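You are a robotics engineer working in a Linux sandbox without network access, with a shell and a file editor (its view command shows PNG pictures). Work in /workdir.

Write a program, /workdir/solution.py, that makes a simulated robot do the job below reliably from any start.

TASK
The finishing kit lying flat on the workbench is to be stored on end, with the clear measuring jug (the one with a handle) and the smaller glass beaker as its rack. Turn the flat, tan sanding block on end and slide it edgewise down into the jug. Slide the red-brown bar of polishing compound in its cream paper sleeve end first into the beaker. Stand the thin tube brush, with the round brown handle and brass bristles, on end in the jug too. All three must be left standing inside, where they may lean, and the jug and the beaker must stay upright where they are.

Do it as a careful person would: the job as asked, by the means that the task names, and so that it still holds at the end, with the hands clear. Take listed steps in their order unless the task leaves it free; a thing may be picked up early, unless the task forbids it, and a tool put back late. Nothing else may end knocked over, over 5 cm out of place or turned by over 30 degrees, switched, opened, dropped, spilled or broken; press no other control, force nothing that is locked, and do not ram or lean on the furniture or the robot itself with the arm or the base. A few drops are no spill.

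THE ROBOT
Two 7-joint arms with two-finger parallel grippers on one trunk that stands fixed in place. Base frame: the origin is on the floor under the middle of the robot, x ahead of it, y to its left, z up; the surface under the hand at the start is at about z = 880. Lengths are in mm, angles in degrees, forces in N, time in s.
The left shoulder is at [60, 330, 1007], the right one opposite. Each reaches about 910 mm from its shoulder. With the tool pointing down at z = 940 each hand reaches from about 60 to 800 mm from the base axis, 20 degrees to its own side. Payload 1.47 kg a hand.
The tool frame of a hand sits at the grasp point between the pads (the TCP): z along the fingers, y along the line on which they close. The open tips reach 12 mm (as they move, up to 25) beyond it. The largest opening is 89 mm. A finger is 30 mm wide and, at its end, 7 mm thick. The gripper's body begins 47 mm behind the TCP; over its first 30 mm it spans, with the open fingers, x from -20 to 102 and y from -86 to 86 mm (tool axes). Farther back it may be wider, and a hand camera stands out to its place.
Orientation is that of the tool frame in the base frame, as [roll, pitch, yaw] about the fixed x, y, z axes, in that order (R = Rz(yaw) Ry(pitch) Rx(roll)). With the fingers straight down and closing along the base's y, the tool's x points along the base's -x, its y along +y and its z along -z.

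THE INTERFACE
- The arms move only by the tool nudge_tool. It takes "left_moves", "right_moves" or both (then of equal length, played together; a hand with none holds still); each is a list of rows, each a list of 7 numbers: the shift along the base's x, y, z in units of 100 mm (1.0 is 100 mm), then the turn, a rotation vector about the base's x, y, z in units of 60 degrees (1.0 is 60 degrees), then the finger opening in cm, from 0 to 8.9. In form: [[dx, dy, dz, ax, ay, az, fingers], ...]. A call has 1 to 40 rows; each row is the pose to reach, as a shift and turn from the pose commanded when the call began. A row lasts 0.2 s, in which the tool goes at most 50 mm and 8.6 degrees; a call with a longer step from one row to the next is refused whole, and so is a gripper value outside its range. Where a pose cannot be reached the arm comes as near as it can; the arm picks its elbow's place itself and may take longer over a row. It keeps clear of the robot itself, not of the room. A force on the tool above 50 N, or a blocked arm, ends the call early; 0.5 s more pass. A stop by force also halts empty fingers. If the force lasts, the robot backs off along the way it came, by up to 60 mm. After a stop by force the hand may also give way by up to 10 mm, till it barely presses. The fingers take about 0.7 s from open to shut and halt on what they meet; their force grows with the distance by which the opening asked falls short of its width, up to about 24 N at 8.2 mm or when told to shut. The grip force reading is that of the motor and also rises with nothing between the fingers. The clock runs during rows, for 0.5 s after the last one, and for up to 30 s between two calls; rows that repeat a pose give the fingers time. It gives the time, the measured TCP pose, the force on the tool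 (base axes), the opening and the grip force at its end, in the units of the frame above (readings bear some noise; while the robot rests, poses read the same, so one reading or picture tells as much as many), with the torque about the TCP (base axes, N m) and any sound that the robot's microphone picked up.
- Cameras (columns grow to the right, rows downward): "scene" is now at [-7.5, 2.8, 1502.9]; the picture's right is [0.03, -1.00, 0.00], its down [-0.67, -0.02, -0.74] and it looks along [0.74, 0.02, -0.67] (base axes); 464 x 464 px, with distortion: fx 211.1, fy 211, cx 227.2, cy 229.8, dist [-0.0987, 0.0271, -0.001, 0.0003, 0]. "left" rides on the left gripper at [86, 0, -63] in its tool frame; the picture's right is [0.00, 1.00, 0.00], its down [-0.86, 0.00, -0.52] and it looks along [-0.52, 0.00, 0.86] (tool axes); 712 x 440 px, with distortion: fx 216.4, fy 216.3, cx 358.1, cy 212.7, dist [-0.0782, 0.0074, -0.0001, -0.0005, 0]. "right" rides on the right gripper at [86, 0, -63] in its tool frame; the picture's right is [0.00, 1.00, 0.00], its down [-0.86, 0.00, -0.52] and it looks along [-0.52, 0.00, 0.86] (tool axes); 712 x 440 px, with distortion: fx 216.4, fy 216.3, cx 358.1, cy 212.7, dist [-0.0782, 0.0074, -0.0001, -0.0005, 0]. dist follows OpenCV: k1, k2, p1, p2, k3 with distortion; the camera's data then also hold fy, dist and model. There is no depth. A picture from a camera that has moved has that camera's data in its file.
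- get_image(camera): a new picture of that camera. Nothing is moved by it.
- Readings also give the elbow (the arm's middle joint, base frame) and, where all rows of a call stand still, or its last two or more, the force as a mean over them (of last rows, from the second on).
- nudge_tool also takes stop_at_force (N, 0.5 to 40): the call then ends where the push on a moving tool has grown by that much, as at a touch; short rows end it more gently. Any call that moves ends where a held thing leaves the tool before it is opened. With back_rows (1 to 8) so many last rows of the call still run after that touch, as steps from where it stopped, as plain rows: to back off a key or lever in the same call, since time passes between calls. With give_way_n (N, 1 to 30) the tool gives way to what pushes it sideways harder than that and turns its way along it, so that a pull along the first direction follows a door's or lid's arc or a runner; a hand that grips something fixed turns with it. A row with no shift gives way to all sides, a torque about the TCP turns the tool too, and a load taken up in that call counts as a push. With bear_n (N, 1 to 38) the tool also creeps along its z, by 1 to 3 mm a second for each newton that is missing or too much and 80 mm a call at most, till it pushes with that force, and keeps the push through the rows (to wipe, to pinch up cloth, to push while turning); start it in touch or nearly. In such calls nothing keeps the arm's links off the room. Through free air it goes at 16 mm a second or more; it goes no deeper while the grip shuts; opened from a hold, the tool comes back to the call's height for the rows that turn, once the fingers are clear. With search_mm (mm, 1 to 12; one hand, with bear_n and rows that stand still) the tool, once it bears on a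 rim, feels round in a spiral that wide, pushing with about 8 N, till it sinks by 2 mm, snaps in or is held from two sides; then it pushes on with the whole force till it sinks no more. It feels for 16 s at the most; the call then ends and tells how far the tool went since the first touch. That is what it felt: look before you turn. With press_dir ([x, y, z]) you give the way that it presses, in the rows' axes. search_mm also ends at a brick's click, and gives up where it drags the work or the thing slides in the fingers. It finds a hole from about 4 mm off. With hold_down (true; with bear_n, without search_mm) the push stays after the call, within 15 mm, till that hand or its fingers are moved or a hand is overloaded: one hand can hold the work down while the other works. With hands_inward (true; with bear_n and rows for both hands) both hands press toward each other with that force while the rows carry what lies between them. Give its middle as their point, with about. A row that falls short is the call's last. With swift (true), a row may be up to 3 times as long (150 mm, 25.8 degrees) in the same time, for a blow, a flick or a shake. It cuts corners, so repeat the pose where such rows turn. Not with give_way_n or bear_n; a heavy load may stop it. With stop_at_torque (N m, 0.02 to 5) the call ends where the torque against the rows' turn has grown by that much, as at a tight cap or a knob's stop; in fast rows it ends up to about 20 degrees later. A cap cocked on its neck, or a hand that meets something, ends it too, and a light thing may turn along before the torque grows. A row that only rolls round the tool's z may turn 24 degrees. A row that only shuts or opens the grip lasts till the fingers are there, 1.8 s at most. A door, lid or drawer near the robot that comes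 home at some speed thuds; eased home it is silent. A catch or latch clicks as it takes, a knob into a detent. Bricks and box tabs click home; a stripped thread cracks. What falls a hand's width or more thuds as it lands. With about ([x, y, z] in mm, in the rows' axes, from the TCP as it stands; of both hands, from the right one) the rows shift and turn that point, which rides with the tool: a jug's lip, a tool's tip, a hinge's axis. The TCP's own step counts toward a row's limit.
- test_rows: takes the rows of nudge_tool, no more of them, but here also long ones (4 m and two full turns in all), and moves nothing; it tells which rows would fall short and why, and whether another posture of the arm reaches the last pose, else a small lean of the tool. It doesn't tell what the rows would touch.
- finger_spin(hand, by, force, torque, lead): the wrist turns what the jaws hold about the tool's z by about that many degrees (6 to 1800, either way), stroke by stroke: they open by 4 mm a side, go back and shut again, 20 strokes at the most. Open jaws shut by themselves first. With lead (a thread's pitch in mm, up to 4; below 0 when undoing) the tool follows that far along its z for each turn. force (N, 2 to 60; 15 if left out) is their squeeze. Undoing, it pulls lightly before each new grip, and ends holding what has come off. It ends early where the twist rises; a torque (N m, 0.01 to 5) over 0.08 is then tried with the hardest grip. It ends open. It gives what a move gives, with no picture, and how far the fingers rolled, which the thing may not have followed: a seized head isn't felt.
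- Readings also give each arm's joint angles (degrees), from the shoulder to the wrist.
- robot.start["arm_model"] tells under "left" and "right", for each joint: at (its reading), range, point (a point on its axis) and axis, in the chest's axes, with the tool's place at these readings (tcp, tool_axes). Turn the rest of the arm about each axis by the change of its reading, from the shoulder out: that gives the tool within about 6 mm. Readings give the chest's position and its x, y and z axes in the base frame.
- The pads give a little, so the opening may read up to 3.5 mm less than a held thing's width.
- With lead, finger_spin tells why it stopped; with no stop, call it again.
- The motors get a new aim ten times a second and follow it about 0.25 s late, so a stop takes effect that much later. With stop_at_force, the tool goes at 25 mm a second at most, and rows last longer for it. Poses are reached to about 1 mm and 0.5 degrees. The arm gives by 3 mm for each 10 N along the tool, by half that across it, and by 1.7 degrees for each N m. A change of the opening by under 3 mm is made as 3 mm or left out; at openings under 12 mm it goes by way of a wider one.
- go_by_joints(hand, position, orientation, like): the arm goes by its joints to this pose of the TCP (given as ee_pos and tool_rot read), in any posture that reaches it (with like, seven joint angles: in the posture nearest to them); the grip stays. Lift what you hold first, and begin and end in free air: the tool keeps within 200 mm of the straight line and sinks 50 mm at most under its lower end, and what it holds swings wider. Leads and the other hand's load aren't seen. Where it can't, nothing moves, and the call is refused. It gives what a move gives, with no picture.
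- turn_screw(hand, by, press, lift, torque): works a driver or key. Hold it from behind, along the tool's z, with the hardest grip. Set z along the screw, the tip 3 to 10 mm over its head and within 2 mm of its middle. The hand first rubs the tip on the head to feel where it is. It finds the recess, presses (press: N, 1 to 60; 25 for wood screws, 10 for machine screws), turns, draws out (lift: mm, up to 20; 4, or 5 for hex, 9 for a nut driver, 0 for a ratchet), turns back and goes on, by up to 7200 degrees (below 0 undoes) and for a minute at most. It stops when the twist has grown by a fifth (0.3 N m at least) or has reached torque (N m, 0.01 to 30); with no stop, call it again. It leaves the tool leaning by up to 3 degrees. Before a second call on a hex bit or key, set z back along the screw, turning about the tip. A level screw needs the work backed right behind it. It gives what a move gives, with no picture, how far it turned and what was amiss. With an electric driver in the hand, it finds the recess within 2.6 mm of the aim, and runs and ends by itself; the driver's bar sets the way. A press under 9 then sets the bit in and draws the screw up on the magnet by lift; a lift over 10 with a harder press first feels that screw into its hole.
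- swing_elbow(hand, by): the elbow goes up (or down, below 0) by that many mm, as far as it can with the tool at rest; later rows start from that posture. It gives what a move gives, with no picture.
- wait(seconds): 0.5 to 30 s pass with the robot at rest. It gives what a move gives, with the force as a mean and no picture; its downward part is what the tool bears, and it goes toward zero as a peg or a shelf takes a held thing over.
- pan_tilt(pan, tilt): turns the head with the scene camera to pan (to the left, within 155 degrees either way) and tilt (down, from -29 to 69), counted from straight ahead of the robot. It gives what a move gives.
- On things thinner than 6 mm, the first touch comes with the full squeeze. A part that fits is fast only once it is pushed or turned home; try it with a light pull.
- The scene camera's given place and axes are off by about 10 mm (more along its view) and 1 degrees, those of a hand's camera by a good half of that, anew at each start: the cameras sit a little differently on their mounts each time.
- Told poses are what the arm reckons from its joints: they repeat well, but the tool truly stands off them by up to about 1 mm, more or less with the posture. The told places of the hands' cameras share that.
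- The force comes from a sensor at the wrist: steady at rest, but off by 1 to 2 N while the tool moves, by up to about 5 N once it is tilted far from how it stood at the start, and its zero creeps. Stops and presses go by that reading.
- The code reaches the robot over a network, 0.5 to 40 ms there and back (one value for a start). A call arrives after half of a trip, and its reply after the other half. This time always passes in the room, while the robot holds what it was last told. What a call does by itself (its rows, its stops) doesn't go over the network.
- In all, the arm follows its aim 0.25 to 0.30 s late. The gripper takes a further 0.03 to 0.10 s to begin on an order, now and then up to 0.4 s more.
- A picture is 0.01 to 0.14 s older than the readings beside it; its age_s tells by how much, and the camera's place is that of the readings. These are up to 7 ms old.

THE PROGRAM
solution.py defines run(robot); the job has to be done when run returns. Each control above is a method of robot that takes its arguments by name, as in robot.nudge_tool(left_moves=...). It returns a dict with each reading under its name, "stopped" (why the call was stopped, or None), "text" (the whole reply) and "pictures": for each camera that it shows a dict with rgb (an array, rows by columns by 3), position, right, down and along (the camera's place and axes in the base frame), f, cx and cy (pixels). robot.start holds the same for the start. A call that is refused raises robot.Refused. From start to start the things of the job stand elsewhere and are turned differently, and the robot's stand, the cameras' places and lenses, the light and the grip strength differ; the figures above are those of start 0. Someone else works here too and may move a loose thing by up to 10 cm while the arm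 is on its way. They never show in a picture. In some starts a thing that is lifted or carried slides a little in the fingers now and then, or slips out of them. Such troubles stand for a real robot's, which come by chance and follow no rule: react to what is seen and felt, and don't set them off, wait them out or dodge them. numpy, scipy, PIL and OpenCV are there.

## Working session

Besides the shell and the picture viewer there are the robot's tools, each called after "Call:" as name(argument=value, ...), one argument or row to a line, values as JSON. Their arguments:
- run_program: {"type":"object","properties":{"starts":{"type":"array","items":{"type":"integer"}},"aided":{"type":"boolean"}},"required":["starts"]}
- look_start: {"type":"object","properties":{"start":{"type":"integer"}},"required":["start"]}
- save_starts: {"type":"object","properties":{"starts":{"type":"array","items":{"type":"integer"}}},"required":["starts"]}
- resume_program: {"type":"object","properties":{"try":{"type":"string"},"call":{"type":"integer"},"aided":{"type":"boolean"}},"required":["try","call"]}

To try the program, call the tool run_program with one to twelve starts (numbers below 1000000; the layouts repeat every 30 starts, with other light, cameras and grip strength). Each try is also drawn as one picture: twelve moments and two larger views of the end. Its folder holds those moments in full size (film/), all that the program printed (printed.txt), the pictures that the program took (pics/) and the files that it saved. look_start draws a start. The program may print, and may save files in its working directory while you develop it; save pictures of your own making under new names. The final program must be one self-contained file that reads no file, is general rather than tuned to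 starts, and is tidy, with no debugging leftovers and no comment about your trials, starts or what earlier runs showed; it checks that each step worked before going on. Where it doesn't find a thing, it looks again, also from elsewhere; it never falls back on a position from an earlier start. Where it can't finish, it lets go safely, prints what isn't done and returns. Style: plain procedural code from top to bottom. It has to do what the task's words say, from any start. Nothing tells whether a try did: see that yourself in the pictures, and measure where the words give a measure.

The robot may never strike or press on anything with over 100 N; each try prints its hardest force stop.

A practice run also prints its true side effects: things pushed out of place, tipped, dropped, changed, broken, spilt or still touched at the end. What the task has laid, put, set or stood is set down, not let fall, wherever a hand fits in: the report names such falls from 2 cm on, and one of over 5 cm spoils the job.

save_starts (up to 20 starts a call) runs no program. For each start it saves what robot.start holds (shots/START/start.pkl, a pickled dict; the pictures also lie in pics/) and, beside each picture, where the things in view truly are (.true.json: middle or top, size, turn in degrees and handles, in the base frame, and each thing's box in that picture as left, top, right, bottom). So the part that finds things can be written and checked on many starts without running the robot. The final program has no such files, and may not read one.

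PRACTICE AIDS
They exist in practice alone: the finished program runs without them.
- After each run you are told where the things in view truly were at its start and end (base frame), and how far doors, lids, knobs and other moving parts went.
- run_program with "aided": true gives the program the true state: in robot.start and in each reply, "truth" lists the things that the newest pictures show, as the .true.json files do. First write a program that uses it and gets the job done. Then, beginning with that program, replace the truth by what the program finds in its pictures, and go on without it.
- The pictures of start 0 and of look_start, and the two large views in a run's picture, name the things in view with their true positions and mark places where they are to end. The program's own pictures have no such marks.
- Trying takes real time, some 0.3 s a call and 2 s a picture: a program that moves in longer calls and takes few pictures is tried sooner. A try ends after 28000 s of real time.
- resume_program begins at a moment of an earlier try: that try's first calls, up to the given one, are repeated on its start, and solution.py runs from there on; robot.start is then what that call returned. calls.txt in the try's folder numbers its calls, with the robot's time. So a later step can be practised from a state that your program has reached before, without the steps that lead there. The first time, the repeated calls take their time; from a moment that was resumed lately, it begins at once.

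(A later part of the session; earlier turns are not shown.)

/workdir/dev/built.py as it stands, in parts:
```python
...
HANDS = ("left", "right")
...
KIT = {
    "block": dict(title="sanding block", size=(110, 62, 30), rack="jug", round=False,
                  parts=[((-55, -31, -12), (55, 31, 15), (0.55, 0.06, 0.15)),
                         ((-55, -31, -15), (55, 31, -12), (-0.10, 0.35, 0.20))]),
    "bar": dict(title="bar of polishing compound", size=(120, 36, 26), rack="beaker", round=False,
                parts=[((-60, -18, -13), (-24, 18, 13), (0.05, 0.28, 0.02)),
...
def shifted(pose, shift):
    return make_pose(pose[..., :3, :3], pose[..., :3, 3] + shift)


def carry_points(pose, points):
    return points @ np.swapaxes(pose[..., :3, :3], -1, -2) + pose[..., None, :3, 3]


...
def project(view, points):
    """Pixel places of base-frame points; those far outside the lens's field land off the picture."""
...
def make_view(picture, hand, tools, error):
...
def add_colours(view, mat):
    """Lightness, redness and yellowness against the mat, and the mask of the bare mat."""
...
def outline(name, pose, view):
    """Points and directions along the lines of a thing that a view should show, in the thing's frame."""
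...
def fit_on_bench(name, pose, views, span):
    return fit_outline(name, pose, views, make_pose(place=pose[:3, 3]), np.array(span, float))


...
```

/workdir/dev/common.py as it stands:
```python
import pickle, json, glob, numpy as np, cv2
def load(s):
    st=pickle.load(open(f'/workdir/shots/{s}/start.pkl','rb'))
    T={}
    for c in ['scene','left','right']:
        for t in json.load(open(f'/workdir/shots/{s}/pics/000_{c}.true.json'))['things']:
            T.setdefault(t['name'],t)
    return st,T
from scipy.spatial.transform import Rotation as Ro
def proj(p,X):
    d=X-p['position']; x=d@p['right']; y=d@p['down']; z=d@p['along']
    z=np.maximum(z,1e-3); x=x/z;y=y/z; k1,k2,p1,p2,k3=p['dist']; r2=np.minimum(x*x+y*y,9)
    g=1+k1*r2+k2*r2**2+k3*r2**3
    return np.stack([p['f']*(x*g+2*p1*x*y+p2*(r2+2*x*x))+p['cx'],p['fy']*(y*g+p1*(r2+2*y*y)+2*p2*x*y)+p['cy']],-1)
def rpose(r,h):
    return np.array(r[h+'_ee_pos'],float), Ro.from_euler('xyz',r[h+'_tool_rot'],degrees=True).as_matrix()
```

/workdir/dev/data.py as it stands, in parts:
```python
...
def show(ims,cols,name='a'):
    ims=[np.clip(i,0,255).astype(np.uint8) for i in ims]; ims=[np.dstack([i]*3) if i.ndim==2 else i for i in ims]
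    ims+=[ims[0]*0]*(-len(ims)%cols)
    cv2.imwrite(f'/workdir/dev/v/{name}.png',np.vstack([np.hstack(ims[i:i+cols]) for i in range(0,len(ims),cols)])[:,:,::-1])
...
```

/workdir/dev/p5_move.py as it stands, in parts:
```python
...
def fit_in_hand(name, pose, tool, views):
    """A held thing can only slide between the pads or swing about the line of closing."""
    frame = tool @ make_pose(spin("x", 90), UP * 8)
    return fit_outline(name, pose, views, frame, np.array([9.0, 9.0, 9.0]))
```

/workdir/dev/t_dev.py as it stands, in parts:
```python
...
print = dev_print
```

Call:
run_program(
  starts=[31,32,37,47],
  aided=true,
)

```text
start 31: the program ran to its end; ended at 228 s after 138 calls; force stops 0; side effects: none; picture: runs/006_start31/film.png
truly, at the start (base frame, mm): sanding block middle [563.0, -231.0, 895.0], turned -81.0 degrees; jug top [712.0, -210.0, 884.0], turned -65.0 degrees; bar of polishing compound middle [549.0, 335.0, 893.0], turned 61.0 degrees; beaker top [733.0, 249.0, 884.0], turned -56.0 degrees; brass tube brush middle [558.0, -15.0, 887.0], turned 106.0 degrees; bristles of the tube brush middle [538.0, 48.0, 889.0], slid to -0.0 (shut 0.0, open 3.0); bristles of the tube brush middle [542.0, 49.0, 889.0], slid to -0.0 (shut 0.0, open 3.0); bristles of the tube brush middle [538.0, 48.0, 885.0], slid to -0.0 (shut 0.0, open 3.0); steel parts tray middle [640.0, -630.0, 891.0], turned -86.0 degrees; lab beaker middle [732.0, 250.0, 927.0], turned -56.0 degrees; wire brush middle [570.0, -880.0, 900.0], turned -84.0 degrees
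truly, at the end (base frame, mm): sanding block middle [713.0, -209.0, 939.0], turned -45.0 degrees; jug top [712.0, -210.0, 884.0], turned -65.0 degrees; bar of polishing compound middle [732.0, 247.0, 944.0], turned 140.0 degrees; beaker top [733.0, 249.0, 884.0], turned -56.0 degrees; brass tube brush middle [692.0, -167.0, 971.0], turned -51.0 degrees; measuring jug middle [718.0, -223.0, 952.0], turned -65.0 degrees; lab beaker middle [732.0, 250.0, 927.0], turned -56.0 degrees; bristles of the tube brush middle [698.0, -178.0, 906.0], slid to -0.0 (shut 0.0, open 3.0); bristles of the tube brush middle [701.0, -181.0, 907.0], slid to -0.0 (shut 0.0, open 3.0); bristles of the tube brush middle [701.0, -175.0, 906.0], slid to -0.0 (shut 0.0, open 3.0); clamp ram middle [840.0, -380.0, 1050.0], slid to 0.0 (shut 0.0, open 32.0); clamp lever middle [860.0, -358.0, 1090.0], turned to 0.0 degrees (shut 0.0, open 90.0); steel parts tray middle [640.0, -630.0, 891.0], turned -86.0 degrees
truly, parts that move: bristles of the tube brush slides from 0 (shut) to 3 (open) mm: -0 at the start, -0 to -0 on the way, -0 at the end; clamp ram slides from 0 (shut) to 32 (open) mm: 0 at the start, 0 to 0 on the way, 0 at the end; clamp lever turns from 0 (shut) to 90 (open) degrees: 0 at the start, 0 to 0 on the way, 0 at the end; sealing pad slides from 0 (shut) to 13 (open) mm: -0 at the start, -0 to -0 on the way, -0 at the end; hand pump slides from 0 (shut) to 40 (open) mm: -0 at the start, -0 to -0 on the way, -0 at the end; vent button slides from 0 (shut) to 4 (open) mm: -0 at the start, -0 to -0 on the way, -0 at the end; gauge needle turns from 0 (shut) to 275 (open) degrees: -0 at the start, -0 to -0 on the way, -0 at the end
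solution.py:885: UserWarning: Gimbal lock detected. Setting third angle to zero since it is not possible to uniquely determine all angles.
  if not all(go_to_posture(cell, hand, joints) for joints in np.linspace(start, posture, count + 1)[1:]):

start 32: the program ran to its end; ended at 227 s after 140 calls; force stops 0; side effects: none; picture: runs/006_start32/film.png
truly, at the start (base frame, mm): sanding block middle [670.0, -280.0, 895.0], turned 154.0 degrees; jug top [690.0, -100.0, 884.0], turned -90.0 degrees; bar of polishing compound middle [550.0, 442.0, 893.0], turned 98.0 degrees; beaker top [643.0, 321.0, 884.0], turned 147.0 degrees; brass tube brush middle [641.0, 152.0, 887.0], turned -112.0 degrees; measuring jug middle [690.0, -115.0, 952.0], turned -90.0 degrees; lab beaker middle [644.0, 320.0, 927.0], turned 147.0 degrees; bristles of the tube brush middle [614.0, 92.0, 889.0], slid to -0.0 (shut 0.0, open 3.0)
truly, at the end (base frame, mm): sanding block middle [690.0, -99.0, 939.0], turned -113.0 degrees; jug top [690.0, -100.0, 884.0], turned -90.0 degrees; bar of polishing compound middle [643.0, 320.0, 944.0], turned -35.0 degrees; beaker top [643.0, 321.0, 884.0], turned 147.0 degrees; brass tube brush middle [679.0, -70.0, 972.0], turned 61.0 degrees; lab beaker middle [645.0, 320.0, 927.0], turned 147.0 degrees; clamp ram middle [790.0, -330.0, 1050.0], slid to 0.0 (shut 0.0, open 32.0); clamp lever middle [810.0, -308.0, 1090.0], turned to 0.0 degrees (shut 0.0, open 90.0); steel parts tray middle [590.0, -580.0, 891.0], turned -86.0 degrees; hand pump middle [780.0, -430.0, 1003.0], slid to -0.0 (shut 0.0, open 40.0); sealing pad middle [790.0, -330.0, 983.0], slid to -0.0 (shut 0.0, open 13.0); measuring jug middle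 [690.0, -115.0, 952.0], turned -90.0 degrees; vent button middle [770.0, -385.0, 912.0], slid to -0.0 (shut 0.0, open 4.0); lid of the wax tin middle [730.0, -520.0, 900.0], turned -90.0 degrees; tin of wax middle [730.0, -520.0, 891.0], turned -90.0 degrees; threaded pipe nipple middle [738.0, 198.0, 886.0], turned -77.0 degrees
truly, parts that move: bristles of the tube brush slides from 0 (shut) to 3 (open) mm: -0 at the start, -0 to -0 on the way, -0 at the end; clamp ram slides from 0 (shut) to 32 (open) mm: 0 at the start, 0 to 0 on the way, 0 at the end; clamp lever turns from 0 (shut) to 90 (open) degrees: 0 at the start, 0 to 0 on the way, 0 at the end; sealing pad slides from 0 (shut) to 13 (open) mm: -0 at the start, -0 to -0 on the way, -0 at the end; hand pump slides from 0 (shut) to 40 (open) mm: -0 at the start, -0 to -0 on the way, -0 at the end; vent button slides from 0 (shut) to 4 (open) mm: -0 at the start, -0 to -0 on the way, -0 at the end; gauge needle turns from 0 (shut) to 275 (open) degrees: -0 at the start, -0 to -0 on the way, -0 at the end
solution.py:885: UserWarning: Gimbal lock detected. Setting third angle to zero since it is not possible to uniquely determine all angles.
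  if not all(go_to_posture(cell, hand, joints) for joints in np.linspace(start, posture, count + 1)[1:]):

start 37: the program ran to its end; ended at 210 s after 139 calls; force stops 0; side effects: none; picture: runs/006_start37/film.png
truly, at the start (base frame, mm): sanding block middle [575.0, 121.0, 895.0], turned 99.0 degrees; jug top [637.0, -85.0, 884.0], turned 103.0 degrees; bar of polishing compound middle [555.0, 490.0, 893.0], turned 44.0 degrees; beaker top [558.0, 321.0, 884.0], turned -142.0 degrees; brass tube brush middle [659.0, 189.0, 887.0], turned 76.0 degrees; lab beaker middle [559.0, 322.0, 927.0], turned -142.0 degrees; measuring jug middle [634.0, -71.0, 952.0], turned 103.0 degrees
truly, at the end (base frame, mm): sanding block middle [637.0, -85.0, 939.0], turned 105.0 degrees; jug top [637.0, -85.0, 884.0], turned 103.0 degrees; bar of polishing compound middle [559.0, 323.0, 944.0], turned 46.0 degrees; beaker top [558.0, 321.0, 884.0], turned -142.0 degrees; brass tube brush middle [627.0, -56.0, 972.0], turned -81.0 degrees; lab beaker middle [559.0, 322.0, 927.0], turned -142.0 degrees; measuring jug middle [634.0, -71.0, 952.0], turned 103.0 degrees; steel parts tray middle [640.0, -580.0, 891.0], turned -86.0 degrees; clamp ram middle [840.0, -330.0, 1050.0], slid to 0.0 (shut 0.0, open 32.0); hand pump middle [830.0, -430.0, 1003.0], slid to -0.0 (shut 0.0, open 40.0); clamp lever middle [860.0, -308.0, 1090.0], turned to 0.0 degrees (shut 0.0, open 90.0); bristles of the tube brush middle [625.0, -58.0, 907.0], slid to -0.0 (shut 0.0, open 3.0); bristles of the tube brush middle [626.0, -54.0, 906.0], slid to -0.0 (shut 0.0, open 3.0); bristles of the tube brush middle [630.0, -55.0, 906.0], slid to -0.0 (shut 0.0,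 open 3.0)
truly, parts that move: clamp ram slides from 0 (shut) to 32 (open) mm: 0 at the start, 0 to 0 on the way, 0 at the end; clamp lever turns from 0 (shut) to 90 (open) degrees: 0 at the start, 0 to 0 on the way, 0 at the end; sealing pad slides from 0 (shut) to 13 (open) mm: -0 at the start, -0 to -0 on the way, -0 at the end; bristles of the tube brush slides from 0 (shut) to 3 (open) mm: -0 at the start, -0 to -0 on the way, -0 at the end; hand pump slides from 0 (shut) to 40 (open) mm: -0 at the start, -0 to -0 on the way, -0 at the end; vent button slides from 0 (shut) to 4 (open) mm: -0 at the start, -0 to -0 on the way, -0 at the end; gauge needle turns from 0 (shut) to 275 (open) degrees: -0 at the start, -0 to -0 on the way, -0 at the end
solution.py:885: UserWarning: Gimbal lock detected. Setting third angle to zero since it is not possible to uniquely determine all angles.
  if not all(go_to_posture(cell, hand, joints) for joints in np.linspace(start, posture, count + 1)[1:]):

start 47: the program ran to its end; ended at 237 s after 153 calls; force stops 0; side effects: none; picture: runs/006_start47/film.png
truly, at the start (base frame, mm): sanding block middle [580.0, -292.0, 895.0], turned 150.0 degrees; jug top [740.0, -150.0, 884.0], turned -90.0 degrees; bar of polishing compound middle [654.0, 208.0, 893.0], turned -94.0 degrees; beaker top [740.0, 200.0, 884.0], turned -90.0 degrees; brass tube brush middle [585.0, 69.0, 887.0], turned 154.0 degrees; bristles of the tube brush middle [525.0, 96.0, 889.0], slid to -0.0 (shut 0.0, open 3.0); bristles of the tube brush middle [527.0, 100.0, 889.0], slid to -0.0 (shut 0.0, open 3.0); bristles of the tube brush middle [525.0, 96.0, 885.0], slid to -0.0 (shut 0.0, open 3.0); lab beaker middle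 [740.0, 202.0, 927.0], turned -90.0 degrees; measuring jug middle [740.0, -165.0, 952.0], turned -90.0 degrees
truly, at the end (base frame, mm): sanding block middle [741.0, -151.0, 939.0], turned -135.0 degrees; jug top [740.0, -150.0, 884.0], turned -90.0 degrees; bar of polishing compound middle [740.0, 200.0, 944.0], turned 93.0 degrees; beaker top [740.0, 200.0, 884.0], turned -90.0 degrees; brass tube brush middle [728.0, -108.0, 972.0], turned -83.0 degrees; clamp ram middle [840.0, -380.0, 1050.0], slid to 0.0 (shut 0.0, open 32.0); lab beaker middle [740.0, 202.0, 927.0], turned -90.0 degrees; measuring jug middle [740.0, -165.0, 952.0], turned -90.0 degrees; clamp lever middle [860.0, -358.0, 1090.0], turned to 0.0 degrees (shut 0.0, open 90.0); steel parts tray middle [640.0, -630.0, 891.0], turned -86.0 degrees; hand pump middle [830.0, -480.0, 1003.0], slid to -0.0 (shut 0.0, open 40.0)
truly, parts that move: bristles of the tube brush slides from 0 (shut) to 3 (open) mm: -0 at the start, -0 to -0 on the way, -0 at the end; clamp ram slides from 0 (shut) to 32 (open) mm: 0 at the start, 0 to 0 on the way, 0 at the end; clamp lever turns from 0 (shut) to 90 (open) degrees: 0 at the start, 0 to 0 on the way, 0 at the end; sealing pad slides from 0 (shut) to 13 (open) mm: -0 at the start, -0 to -0 on the way, -0 at the end; hand pump slides from 0 (shut) to 40 (open) mm: -0 at the start, -0 to -0 on the way, -0 at the end; vent button slides from 0 (shut) to 4 (open) mm: -0 at the start, -0 to -0 on the way, -0 at the end; gauge needle turns from 0 (shut) to 275 (open) degrees: -0 at the start, -0 to -0 on the way, -0 at the end
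solution.py:885: UserWarning: Gimbal lock detected. Setting third angle to zero since it is not possible to uniquely determine all angles.
  if not all(go_to_posture(cell, hand, joints) for joints in np.linspace(start, posture, count + 1)[1:]):
```

```bash
cd /workdir/runs && cat 006_start31/log.txt 006_start47/log.txt | cut -c1-170; ls -l --time-style=full-iso 006_start31/{solution.py,log.txt} | awk '{print $7}'; wc -l ../dev/p*.py
```

```text
calibration 1708 0.61 [ 6.5 -5.3  3.4  0.6 -0.1  0.5  3.9  0.5  1.2 -0.5  0.2 -0.4 -0.8]
jug [0.48, 0.17, 0.14]
beaker [0.63, 0.15, 0.17]
block [[0.87, 0.55], [0.54, 0.11], [0.53, 0.17]]
bar [[0.78, 0.57], [0.7, 0.26], [0.67, 0.15]]
brush [[0.86, 0.49], [0.67, 0.29], [0.56, 0.31]]
36s block right stage 4.4 50 -40 [ 564. -231.] [ 586. -340.] [-35.  -0.  13.]
block [[0.65, 0.63], [0.61, 0.49], [0.53, 0.22]]
   again block 0.64 1.0
   feel 70.0 of [[70.0, 5.0]] [-0.9, -0.7, 1.0]
   grip 62.1 23.3 [-0.4  0.  -0.1]
   lifted 62.1 [-1.0, -1.0, 0.5] [-0.01, -0.08, -0.19]
   in hand 0.49 [0.  4.2 0.8] [-1.3  0.   0. ]
   stopped nudge_tool stopped in row 14 (right hand): the force on the tool changed by as much as was asked; the commanded pose now lies on the row's line, as far along a
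   feel 68.5 of [[0.0, 3.0], [61.0, 20.0], [79.0, 1.0]] [-0.6, -0.7, 1.4]
83s block right store 4.0 20 20 [ 586. -340.] [ 713. -210.] [-62.  -4.   0.]
block [[0.6, 0.14], [0.54, 0.61], [0.49, 0.2]]
   again block 0.57 4.6
   feel 70.6 of [[70.0, 5.0]] [-0.3, 0.3, 0.0]
   grip 29.9 23.0 [ 0.2 -0.1 -0.1]
   lifted 29.9 [-0.1, 0.1, -0.6] [0.0, -0.02, -0.02]
   in hand 0.47 [-1.6 -0.4 -0.8] [0. 0. 0.]
jug [0.36, 0.21, 0.19]
   rack 0.36 [-2.2  1.1  0. ]
   stopped nudge_tool stopped in row 30 (right hand): the force on the tool changed by as much as was asked; the commanded pose now lies on the row's line, as far along a
   feel 157.6 of [[24.0, 3.0], [148.0, 20.0], [166.0, 1.0]] [0.1, 0.1, 0.5]
128s bar left store 3.6 0 90 [551. 336.] [734. 249.] [-54.   0.  14.]
   posture off left [-3.  0.  3. -0. -0.  0.  0.] [ -6.   9.  -0. 104.  -0.  67.  55.]
bar [[0.74, 0.18], [0.64, 0.26], [0.64, 0.62]]
   again bar 0.63 3.8
   feel 70.1 of [[70.0, 5.0]] [0.1, 0.4, 0.1]
   grip 36.0 22.8 [-0.9 -0.2  0.4]
   lifted 36.0 [0.0, -0.1, -2.6] [0.08, -0.04, 0.0]
   in hand 0.52 [ 0.9  0.9 -0.9] [ 0.3 -0.3 -0. ]
beaker [0.33, 0.33, 0.27]
   rack 0.33 [-113.8    4.    -0. ]
   stopped nudge_tool stopped in row 27 (left hand): the force on the tool changed by as much as was asked; the commanded pose now lies on the row's line, as far along as
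   feel 109.3 of [[24.0, 3.0], [98.0, 20.0], [116.0, 1.0]] [-0.1, 2.3, 0.0]
175s brush right store 2.1 0 -90 [559. -13.] [ 702. -180.] [-78.  -0.  19.]
brush [[0.83, 0.48], [0.65, 0.31], [0.48, 0.23]]
   again brush 0.63 4.4
   stopped nudge_tool stopped in row 26 (right hand): the force on the tool changed by as much as was asked; the commanded pose now lies on the row's line, as far along a
   feel 71.7 of [[65.0, 5.0], [79.0, 1.0]] [-0.4, -0.5, 0.7]
   grip 13.9 22.5 [-0.3  0.8  1. ]
   lifted 13.9 [0.1, 0.0, -0.6] [0.0, 0.01, -0.01]
   in hand 0.6 [-1.1  1.1 -2. ] [ 0.9  0.8 -0. ]
jug [0.4, 0.34, 0.26]
   rack 0.4 [-1.2 -1.1  0. ]
   stopped nudge_tool stopped in row 29 (right hand): the force on the tool changed by as much as was asked; the commanded pose now lies on the row's line, as far along a
   feel 157.7 of [[24.0, 3.0], [148.0, 20.0], [166.0, 1.0]] [1.0, 1.2, -1.1]
time 228.1
calibration 1540 0.45 [ 0.7  2.   1.5 -0.  -0.5 -0.2 -2.7  2.4 -7.3 -0.5  0.4  0.1 -0.2]
jug [0.49, 0.18, 0.16]
beaker [0.65, 0.14, 0.17]
block [[0.87, 0.57], [0.49, 0.29], [0.47, 0.08]]
bar [[0.84, 0.63], [0.69, 0.26], [0.67, 0.27]]
brush [[0.64, 0.3], [0.6, 0.49], [0.42, 0.23]]
32s block right stage 5.5 0 90 [ 580. -292.] [ 586. -210.] [-38.   0.   8.]
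block [[0.81, 0.58], [0.52, 0.06], [0.47, 0.21]]
   again block 0.69 0.5
   feel 70.5 of [[70.0, 5.0]] [0.1, 0.1, 0.0]
   grip 61.9 27.3 [-0.3  0.1  0.4]
   lifted 61.9 [-0.2, 0.2, -0.8] [-0.02, -0.01, 0.0]
   posture off right [ 6. -0. -6.  0.  1.  0. -0.] [  -6.    6.    1.  113.   44.   81. -135.]
   posture off right [ 3.  0. -3. -0.  0.  1. -0.] [ -19.   14.    4.  120.   89.   89. -134.]
go_by_joints was refused: it found no way there; nothing moved
   in hand 0.46 [-0.3 -1.  -0.1] [ 0.7 -0.2  0. ]
   stopped nudge_tool stopped in row 15 (right hand): the force on the tool changed by as much as was asked; the commanded pose now lies on the row's line, as far along a
   feel 70.6 of [[0.0, 3.0], [61.0, 20.0], [79.0, 1.0]] [-1.8, 0.0, -0.7]
80s block right store 5.4 30 30 [ 586. -210.] [ 740. -151.] [-63.  -6.   0.]
block [[0.71, 0.52], [0.5, 0.16], [0.5, 0.12]]
   again block 0.61 2.8
   feel 69.9 of [[70.0, 5.0]] [0.1, 0.7, -0.3]
   grip 29.9 28.3 [ 0.1 -0.4  1.6]
   lifted 29.9 [0.1, 0.7, -0.9] [-0.09, -0.01, -0.04]
   in hand 0.54 [-0.7 -0.2 -6.1] [ 0.4 -1.6 -0. ]
jug [0.36, 0.16, 0.23]
   rack 0.36 [-0.4  3.  -0. ]
   stopped nudge_tool stopped in row 29 (right hand): the force on the tool changed by as much as was asked; the commanded pose now lies on the row's line, as far along a
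   feel 157.4 of [[24.0, 3.0], [148.0, 20.0], [166.0, 1.0]] [-0.1, 0.6, -0.1]
123s bar left store 3.8 -10 80 [654. 207.] [739. 200.] [-58.   0.  16.]
bar [[0.74, 0.7], [0.65, 0.29], [0.64, 0.23]]
   again bar 0.72 2.8
   feel 69.9 of [[70.0, 5.0]] [0.1, 0.0, -0.2]
   grip 36.0 28.1 [-0.   0.4  0.1]
   stopped nudge_tool stopped in row 5 (left hand): the held thing left the tool; the commanded pose is now the measured one
142s bar left store 3.8 -10 80 [654. 209.] [739. 200.] [-58.   0.  16.]
bar [[0.73, 0.7], [0.65, 0.29], [0.63, 0.19]]
   again bar 0.71 1.1
   feel 70.6 of [[70.0, 5.0]] [0.0, 0.1, -0.2]
   grip 36.0 28.0 [-0.2  0.7  0.6]
   lifted 36.0 [0.2, 0.1, -2.2] [-0.09, 0.03, 0.0]
   in hand 0.45 [ 1.2 -4.5  1.2] [-2.9 -0.8  0. ]
beaker [0.5, 0.27, 0.18]
   rack 0.5 [-0.2  0.8 -0. ]
   stopped nudge_tool stopped in row 25 (left hand): the force on the tool changed by as much as was asked; the commanded pose now lies on the row's line, as far along as
   feel 106.9 of [[24.0, 3.0], [98.0, 20.0], [116.0, 1.0]] [2.3, -1.8, 5.5]
187s brush left store 3.1 0 90 [587.  68.] [ 729. -121.] [-78.   0.  19.]
brush [[0.61, 0.51], [0.55, 0.34], [0.45, 0.31]]
   again brush 0.56 5.5
   stopped nudge_tool stopped in row 28 (left hand): the force on the tool changed by as much as was asked; the commanded pose now lies on the row's line, as far along as
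   feel 73.0 of [[65.0, 5.0], [79.0, 1.0]] [-0.4, 0.3, 1.0]
   grip 13.9 28.0 [ 0.4 -0.4 -0.4]
   lifted 13.9 [0.2, -0.1, 0.0] [0.01, 0.02, 0.0]
   posture off right [ 1.  0. -2. -0. -4.  1.  3.] [ 10. -21.   7. 139.  -7.   2.  10.]
   in hand 0.56 [-0.1  0.4 -1. ] [-0. -0. -0.]
jug [0.42, 0.16, 0.25]
   rack 0.42 [ 0.3 -0.5 -0. ]
   stopped nudge_tool stopped in row 31 (left hand): the force on the tool changed by as much as was asked; the commanded pose now lies on the row's line, as far along as
   feel 160.3 of [[24.0, 3.0], [148.0, 20.0], [166.0, 1.0]] [3.1, -2.1, 6.7]
time 236.5
05:42:34.440693489
05:37:55.891819768
   55 ../dev/p0_head.py
   90 ../dev/p1_geom.py
  147 ../dev/p2_cam.py
  201 ../dev/p3_find.py
  313 ../dev/p4_plan.py
  150 ../dev/p5_move.py
   98 ../dev/p6_job.py
 1054 total
```

View /workdir/runs/006_start31/film.png

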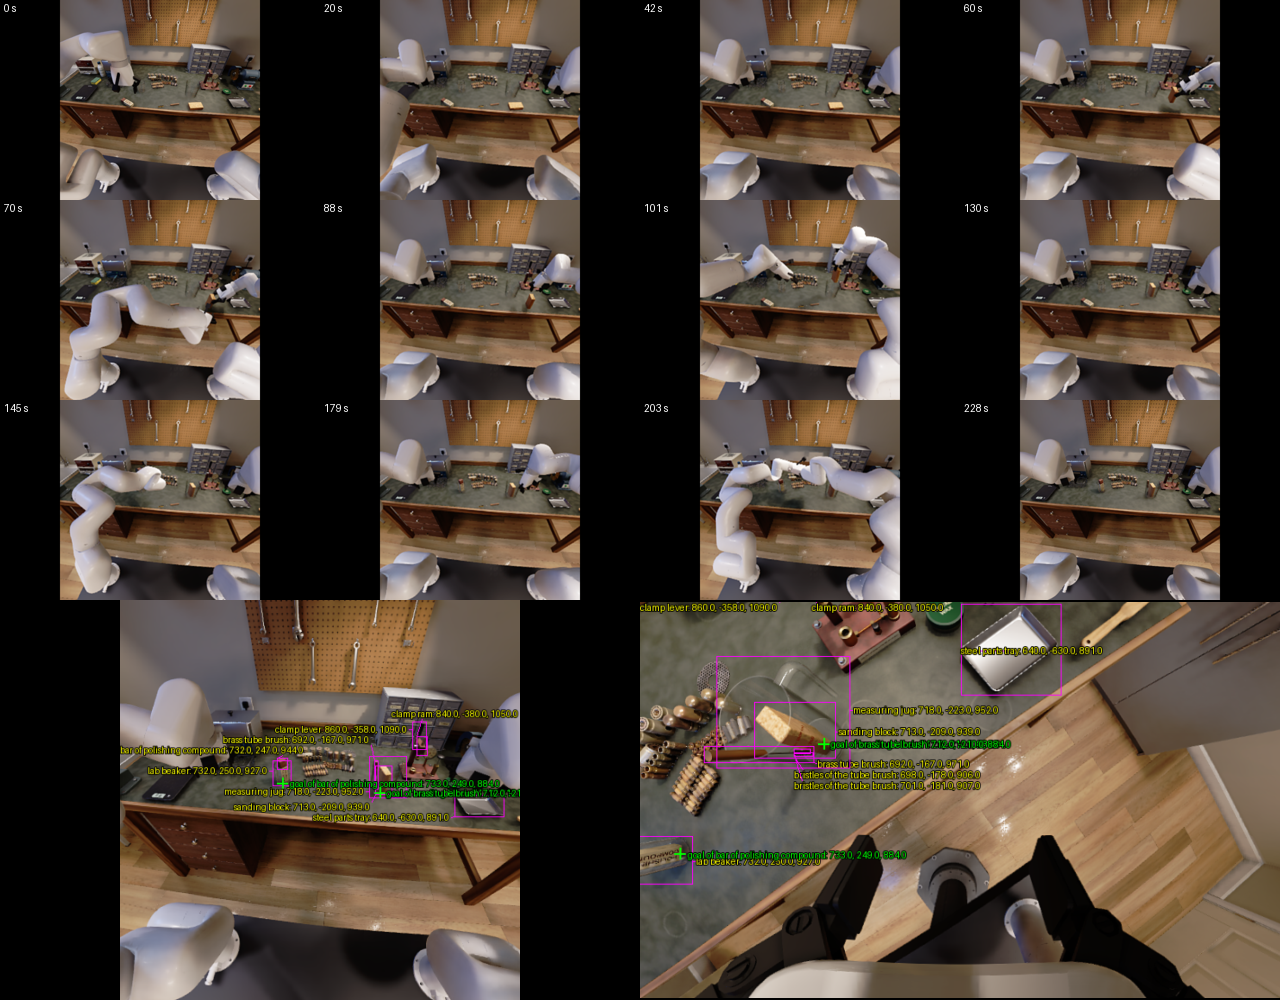

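```bash
cd /workdir/dev && cat > dumps.py <<'EOF'
from data import *
def entries(run): return [pickle.load(open(f,'rb')) for f in sorted(glob.glob(f'/workdir/runs/{run}/v*.pkl'))]
def view_of(e):
    v=make_view(e['pic'],e['hand'],e['tools'],e['errors'].get(e['hand']))
    add_colours(v,e['mats'][e['hand']]); return v
def groups(run,tag):
    E=[e for e in entries(run) if e['tag']==tag]; out=[]
    for e in E:
        if out and abs(out[-1][-1]['time']-e['time'])<1e-6: out[-1].append(e)
        else: out.append([e])
    return out
def tr(G):
    T={}
    for e in G:
        for t in e['truth'] or []: T.setdefault(t['name'],t)
    return T
def draw(v,items):
    im=np.clip(v['rgb'],0,255).astype(np.uint8).copy()
    for n,P,c in items:
        p,_=outline(n,P,v)
        for x,y in project(v,carry_points(P,p)): cv2.circle(im,(int(round(x)),int(round(y))),0,c,-1)
    return im
EOF
python - <<'EOF'
import sys; sys.path.insert(0,'/workdir/dev')
from dumps import *
ims=[]
for G in groups('006_start31','hover'):
    for e in G: ims.append(e['pic']['rgb'])
show(ims,2)
print(tr(G)['brass tube brush']); print(tr(G)['sanding block'])
EOF
```

```text
{'name': 'brass tube brush', 'centre': [701.0, -179.0, 1127.0], 'size': [177.0, 14.0, 14.0], 'yaw': 130.0, 'tilt': 90, 'foot_top_z': [1039.0, 1216.0], 'handles': [[701.0, -179.0, 1178.0]]}
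{'name': 'sanding block', 'centre': [713.0, -209.0, 939.0], 'size': [110.0, 62.0, 30.0], 'yaw': -61.0, 'tilt': 90, 'foot_top_z': [884.0, 994.0]}
```

View /workdir/dev/v/a.png

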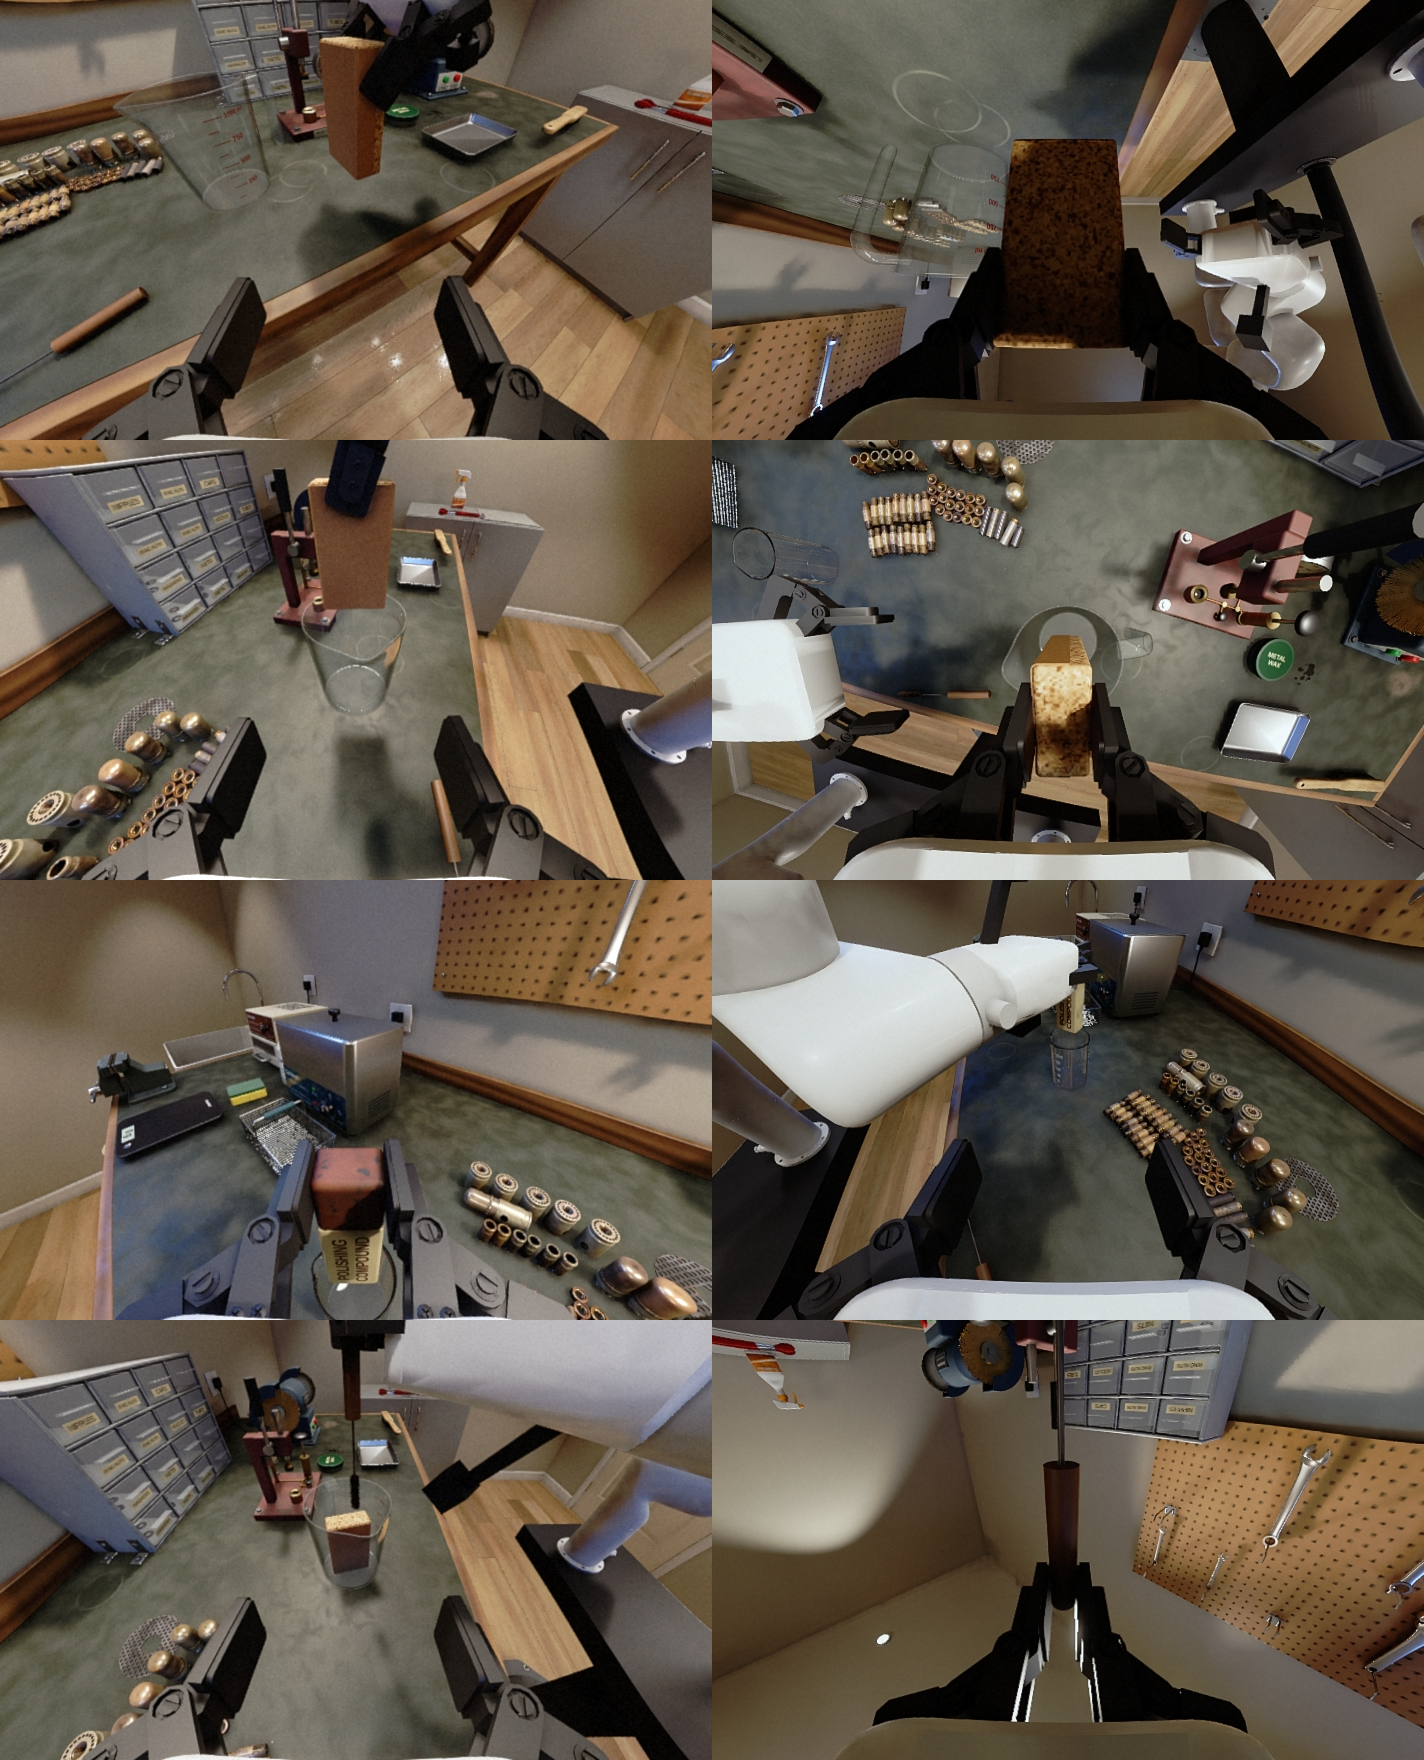

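```bash
cd /workdir/dev
cat > thover.py <<'EOF'
from dumps import *
import built; built.print=lambda *a:None
for run in sys.argv[1:]:
    for G in groups(run,'hover'):
        e=G[0]; m=e['move']; n=e['name']; V=[view_of(x) for x in G]; T=tr(G)
        k=HANDS.index(m['hand']); tool=e['tools'][k][0]; P0=tool@m['grip']
        t=T.get(NAMES[n]); 
        if t is None: print('no truth'); continue
        c=np.array(t['centre'])
        o='%s %-5s true-plan %s tilt %s'%(run,n,c-P0[:3,3],t['tilt'])
        for W in (V,[V[1-k]]):
            P,s=fit_in_hand(n,P0,tool,W); o+=' | %s %.1f %.2f'%(P[:3,3]-c,np.degrees(np.arcsin(-P[2,0])),s)
        if m['stores']:
            r=KIT[n]['rack']; K=e['poses'][r]
            P,s=fit_on_bench(r,K,V,(4,4,12))
            o+=' || %s %.2f'%((P-K)[:2,3],s)+str([round(float(fit_on_bench(r,K,[v],(4,4,12))[1]),2) for v in (V[1-k],V[k])])
            o+=' off '+str([round(float(fit_on_bench(r,shifted(K,(dx,dy,0)),V,(4,4,12))[1]),2) for dx,dy in((25,0),(-25,0),(0,25),(0,-25))])
        print(o)
EOF
python thover.py 006_start31 006_start32 006_start37 006_start47 | sed 's/006_start//'; cat ../runs/006_start3[27]/log.txt | grep -E "refus|no route|posture|rack|s b"
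```

```text
31 block true-plan [-0.9  0.2  0.8] tilt 91 | [ 0.9  4.1 -0.1] 88.8 0.49 | [ 0.9 -3.3  2.1] 87.5 0.59
31 block true-plan [-1.8  0.3  0.5] tilt 90 | [ 0.2 -0.7 -1.3] 89.9 0.47 | [ 0.4 -0.7 -0.7] 89.6 0.53 || [-3.  1.] 0.37[0.43, 0.45] off [0.16, 0.21, 0.2, 0.19]
31 bar   true-plan [-1.2 -0.1  1.7] tilt 90 | [ 2.2  1.  -2.6] 89.5 0.52 | [ 1.  -0.1 -2.3] 85.2 0.31 || [ 2.2 -1.6] 0.54[0.62, 0.29] off [0.24, 0.34, 0.26, 0.37]
31 brush true-plan [-0.8  1.3 -1.4] tilt 90 | [-0.2 -0.2 -0.6] 88.6 0.60 | [-0.1 -0.3 -1.3] 89.8 0.61 || [-1.1 -2.4] 0.42[0.42, 0.0] off [0.24, 0.26, 0.29, 0.24]
32 block true-plan [-1.  -0.7 -0.9] tilt 90 | [1.9 1.  1. ] 88.3 0.47 | [ 1.4  0.8 -2.1] 88.9 0.65
32 block true-plan [-1.3  0.3  0.4] tilt 90 | [ 0.2 -0.6 -0.8] 90.0 0.53 | [ 0.4 -0.5 -0.2] 90.0 0.56 || [ 0.6 -0. ] 0.41[0.41, 0.42] off [0.13, 0.13, 0.18, 0.18]
32 bar   true-plan [-0.2 -1.1  1. ] tilt 89 | [-0.7  0.3  0.7] 89.4 0.53 | [-2.6 -1.7  0.8] 87.2 0.29 || [-0.3 -2.3] 0.54[0.63, 0.36] off [0.3, 0.4, 0.32, 0.34]
32 brush true-plan [-1.1 -1.6 -1.1] tilt 90 | [ 0.3  1.4 -2.4] 90.0 0.47 | [ 0.7  1.5 -2.4] 90.0 0.61 || [2.1 1.7] 0.41[0.41, 0.0] off [0.27, 0.25, 0.29, 0.27]
37 block true-plan [-0.1  0.3  0.1] tilt 90 | [-0.1  0.2  1.6] 89.6 0.56 | [ 0.   0.  -2.5] 89.2 0.64
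37 block true-plan [-0.6  1.   1.4] tilt 90 | [ 0.5 -1.  -0.5] 89.2 0.45 | [ 1.2 -0.8 -0.1] 89.4 0.46 || [-0.2  0.5] 0.44[0.39, 0.56] off [0.14, 0.13, 0.15, 0.14]
37 bar   true-plan [0.9 0.7 2.2] tilt 90 | [-0.8 -1.4  1.4] 89.5 0.49 | [-0.8 -1.4  2. ] 89.5 0.55 || [-0.5 -1.5] 0.53[0.64, 0.21] off [0.15, 0.21, 0.22, 0.19]
37 brush true-plan [ 0.   0.5 -2.1] tilt 90 | [-0.1 -0.8 -4. ] 89.5 0.53 | [-0.  -0.5 -3.9] 90.0 0.59 || [-0.2  0.8] 0.49[0.49, 0.0] off [0.18, 0.16, 0.23, 0.25]
47 block true-plan [ 0.3  0.9 -0.1] tilt 90 | [-0.6 -1.9 -0. ] 89.2 0.46 | [-0.6 -1.9 -0. ] 89.2 0.46
47 block true-plan [ 0.1 -0.3 -5.1] tilt 90 | [-0.8  0.1 -1. ] 88.3 0.54 | [-0.7  0.2 -1.2] 87.7 0.55 || [0.2 0.5] 0.47[0.49, 0.58] off [0.15, 0.17, 0.2, 0.2]
47 bar   true-plan [ 1.2 -3.7  1.3] tilt 93 | [-0.  -0.8 -0.1] 87.1 0.45 | [-0.1 -0.3 -0.3] 86.3 0.54 || [-2.1 -0.2] 0.55[0.62, 0.35] off [0.25, 0.27, 0.2, 0.22]
47 brush true-plan [0.3 1.  2.5] tilt 90 | [-0.5 -0.5 -3.5] 89.8 0.56 | [-0.5 -0.5 -3.5] 89.8 0.56 || [-0.1 -0.3] 0.53[0.53, 0.0] off [0.23, 0.21, 0.28, 0.28]
30s block left stage 5.0 50 -40 [ 670. -279.] [ 532. -120.] [-35.  -0.  13.]
   posture off left [-3. -0.  3. -0. -1.  1.  1.] [ 62.  22.  -8.  86. -39.  63. -94.]
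81s block right store 3.9 20 20 [ 532. -120.] [ 690. -100.] [-62.  -4.   0.]
   rack 0.45 [ 0.7 -0.7  0. ]
129s bar left store 3.6 0 90 [550. 442.] [642. 321.] [-54.   0.  14.]
   posture off left [-10.  -0.  10.   0.   0.  -0.  -0.] [ 12.  -1.   2. 113. -74.  74. 104.]
   posture off left [-14.   0.  14.  -0.  -0.   0.  -0.] [  21.    3.    2.  124. -104.   73.  129.]
   rack 0.3 [-0.4 -1.6  0. ]
174s brush left store 2.7 0 -90 [641. 154.] [679. -70.] [-78.  -0.  19.]
   posture off left [-3.  0.  4. -0. -2.  1.  0.] [ 47.  28. -11.  65. -64.  69. -92.]
   posture off left [-2. -0.  3. -0. -1.  1. -0.] [ 61.  27. -16.  80. -91.  60. -73.]
   rack 0.26 [-0.5 -1.3  0. ]
30s block left stage 4.6 40 -50 [575. 120.] [586.  70.] [-10.  -0.  13.]
   posture off left [ 3.  0. -3. -0.  0.  0. -0.] [ 11.   6.   2. 116.  61.  50.  80.]
   posture off right [-2.  1.  1. -0. -5. -0.  4.] [ 81. -22. -48. 157.  -0. -20. -19.]
74s block right store 3.4 10 10 [586.  70.] [638. -86.] [-61.   2.  -0.]
   rack 0.43 [-0.2  0.3  0. ]
121s bar left store 3.8 0 90 [556. 491.] [558. 321.] [-54.   0.  14.]
   rack 0.41 [-0.2 -1.5  0. ]
go_by_joints was refused: it found no way there; nothing moved
159s brush left store 2.3 0 -90 [659. 191.] [626. -56.] [-78.  -0.  19.]
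   posture off left [-3. -0.  3.  0. -0. -1.  0.] [-21.  12.   2.  96.  61. 102. -60.]
   rack 0.38 [ 1.6  2.  -0. ]
```

```bash
cd /workdir/runs && grep -n -i -B3 -A3 refus 006_start37/calls.txt 006_start47/calls.txt | cut -c1-120; sed -n 88,112p 006_start37/calls.txt | tr '\n' ';'; cd ../dev; python - <<'EOF'
from dumps import *
for run,idx in(('006_start37',2),('006_start47',0)):
    for tag in('hover','after'):
        e=groups(run,tag)[idx][0]; print(run,tag,e['time'],{h:(e['reading'][h+'_joint angles'],e['reading'][h+'_ee_pos'],e['reading'][h+'_elbow']) for h in HANDS})
EOF
```

```text
88 130.4 s nudge_tool;89 131.9 s nudge_tool;90 133.5 s nudge_tool;91 136.8 s go_by_joints;92 138.6 s go_by_joints;93 140.1 s go_by_joints;94 142.3 s go_by_joints;95 142.3 s get_image;96 142.4 s get_image;97 143.4 s nudge_tool;98 150.5 s nudge_tool;99 150.5 s get_image;100 150.5 s get_image;101 151.9 s nudge_tool;102 154.1 s nudge_tool;103 155.6 s nudge_tool;104 155.6 s get_image;105 155.7 s get_image;106 158.0 s go_by_joints;107 159.4 s go_by_joints;108 161.3 s nudge_tool;109 163.5 s go_by_joints;110 165.8 s go_by_joints;111 168.1 s go_by_joints;112 168.1 s get_image;006_start37 hover 142.3 {'left': ([-34.0, 11.8, 2.9, 113.5, 80.1, 103.0, -126.3], [554.5, 333.7, 1104.8], [154.0, 390.0, 1282.9]), 'right': ([56.5, 9.0, -8.0, 111.0, -81.2, 2.5, 84.3], [442.9, 204.6, 1067.4], [119.9, -253.0, 1288.2])}
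006_start37 after 155.6 {'left': ([-33.8, 11.8, 2.7, 113.3, 79.7, 102.8, -126.2], [555.0, 334.6, 1103.5], [154.0, 389.8, 1283.1]), 'right': ([56.5, 9.0, -8.0, 111.0, -81.2, 2.5, 84.3], [443.0, 204.6, 1067.6], [119.9, -253.0, 1288.2])}
006_start47 hover 59.2 {'left': ([45.9, 18.7, 0.9, 142.9, 1.9, -56.6, -0.8], [465.8, -89.5, 977.3], [158.8, 226.1, 1267.8]), 'right': ([-16.1, 14.2, 0.7, 119.9, 89.6, 90.3, -134.1], [583.5, -218.0, 1043.1], [177.9, -362.9, 1278.0])}
006_start47 after 69.7 {'left': ([45.9, 18.6, 1.0, 142.8, 2.0, -56.5, -0.8], [465.8, -89.9, 977.8], [158.8, 226.1, 1267.8]), 'right': ([-18.5, 13.8, 3.7, 119.9, 88.9, 88.9, -133.8], [584.2, -216.6, 1043.3], [175.0, -364.9, 1279.1])}
```

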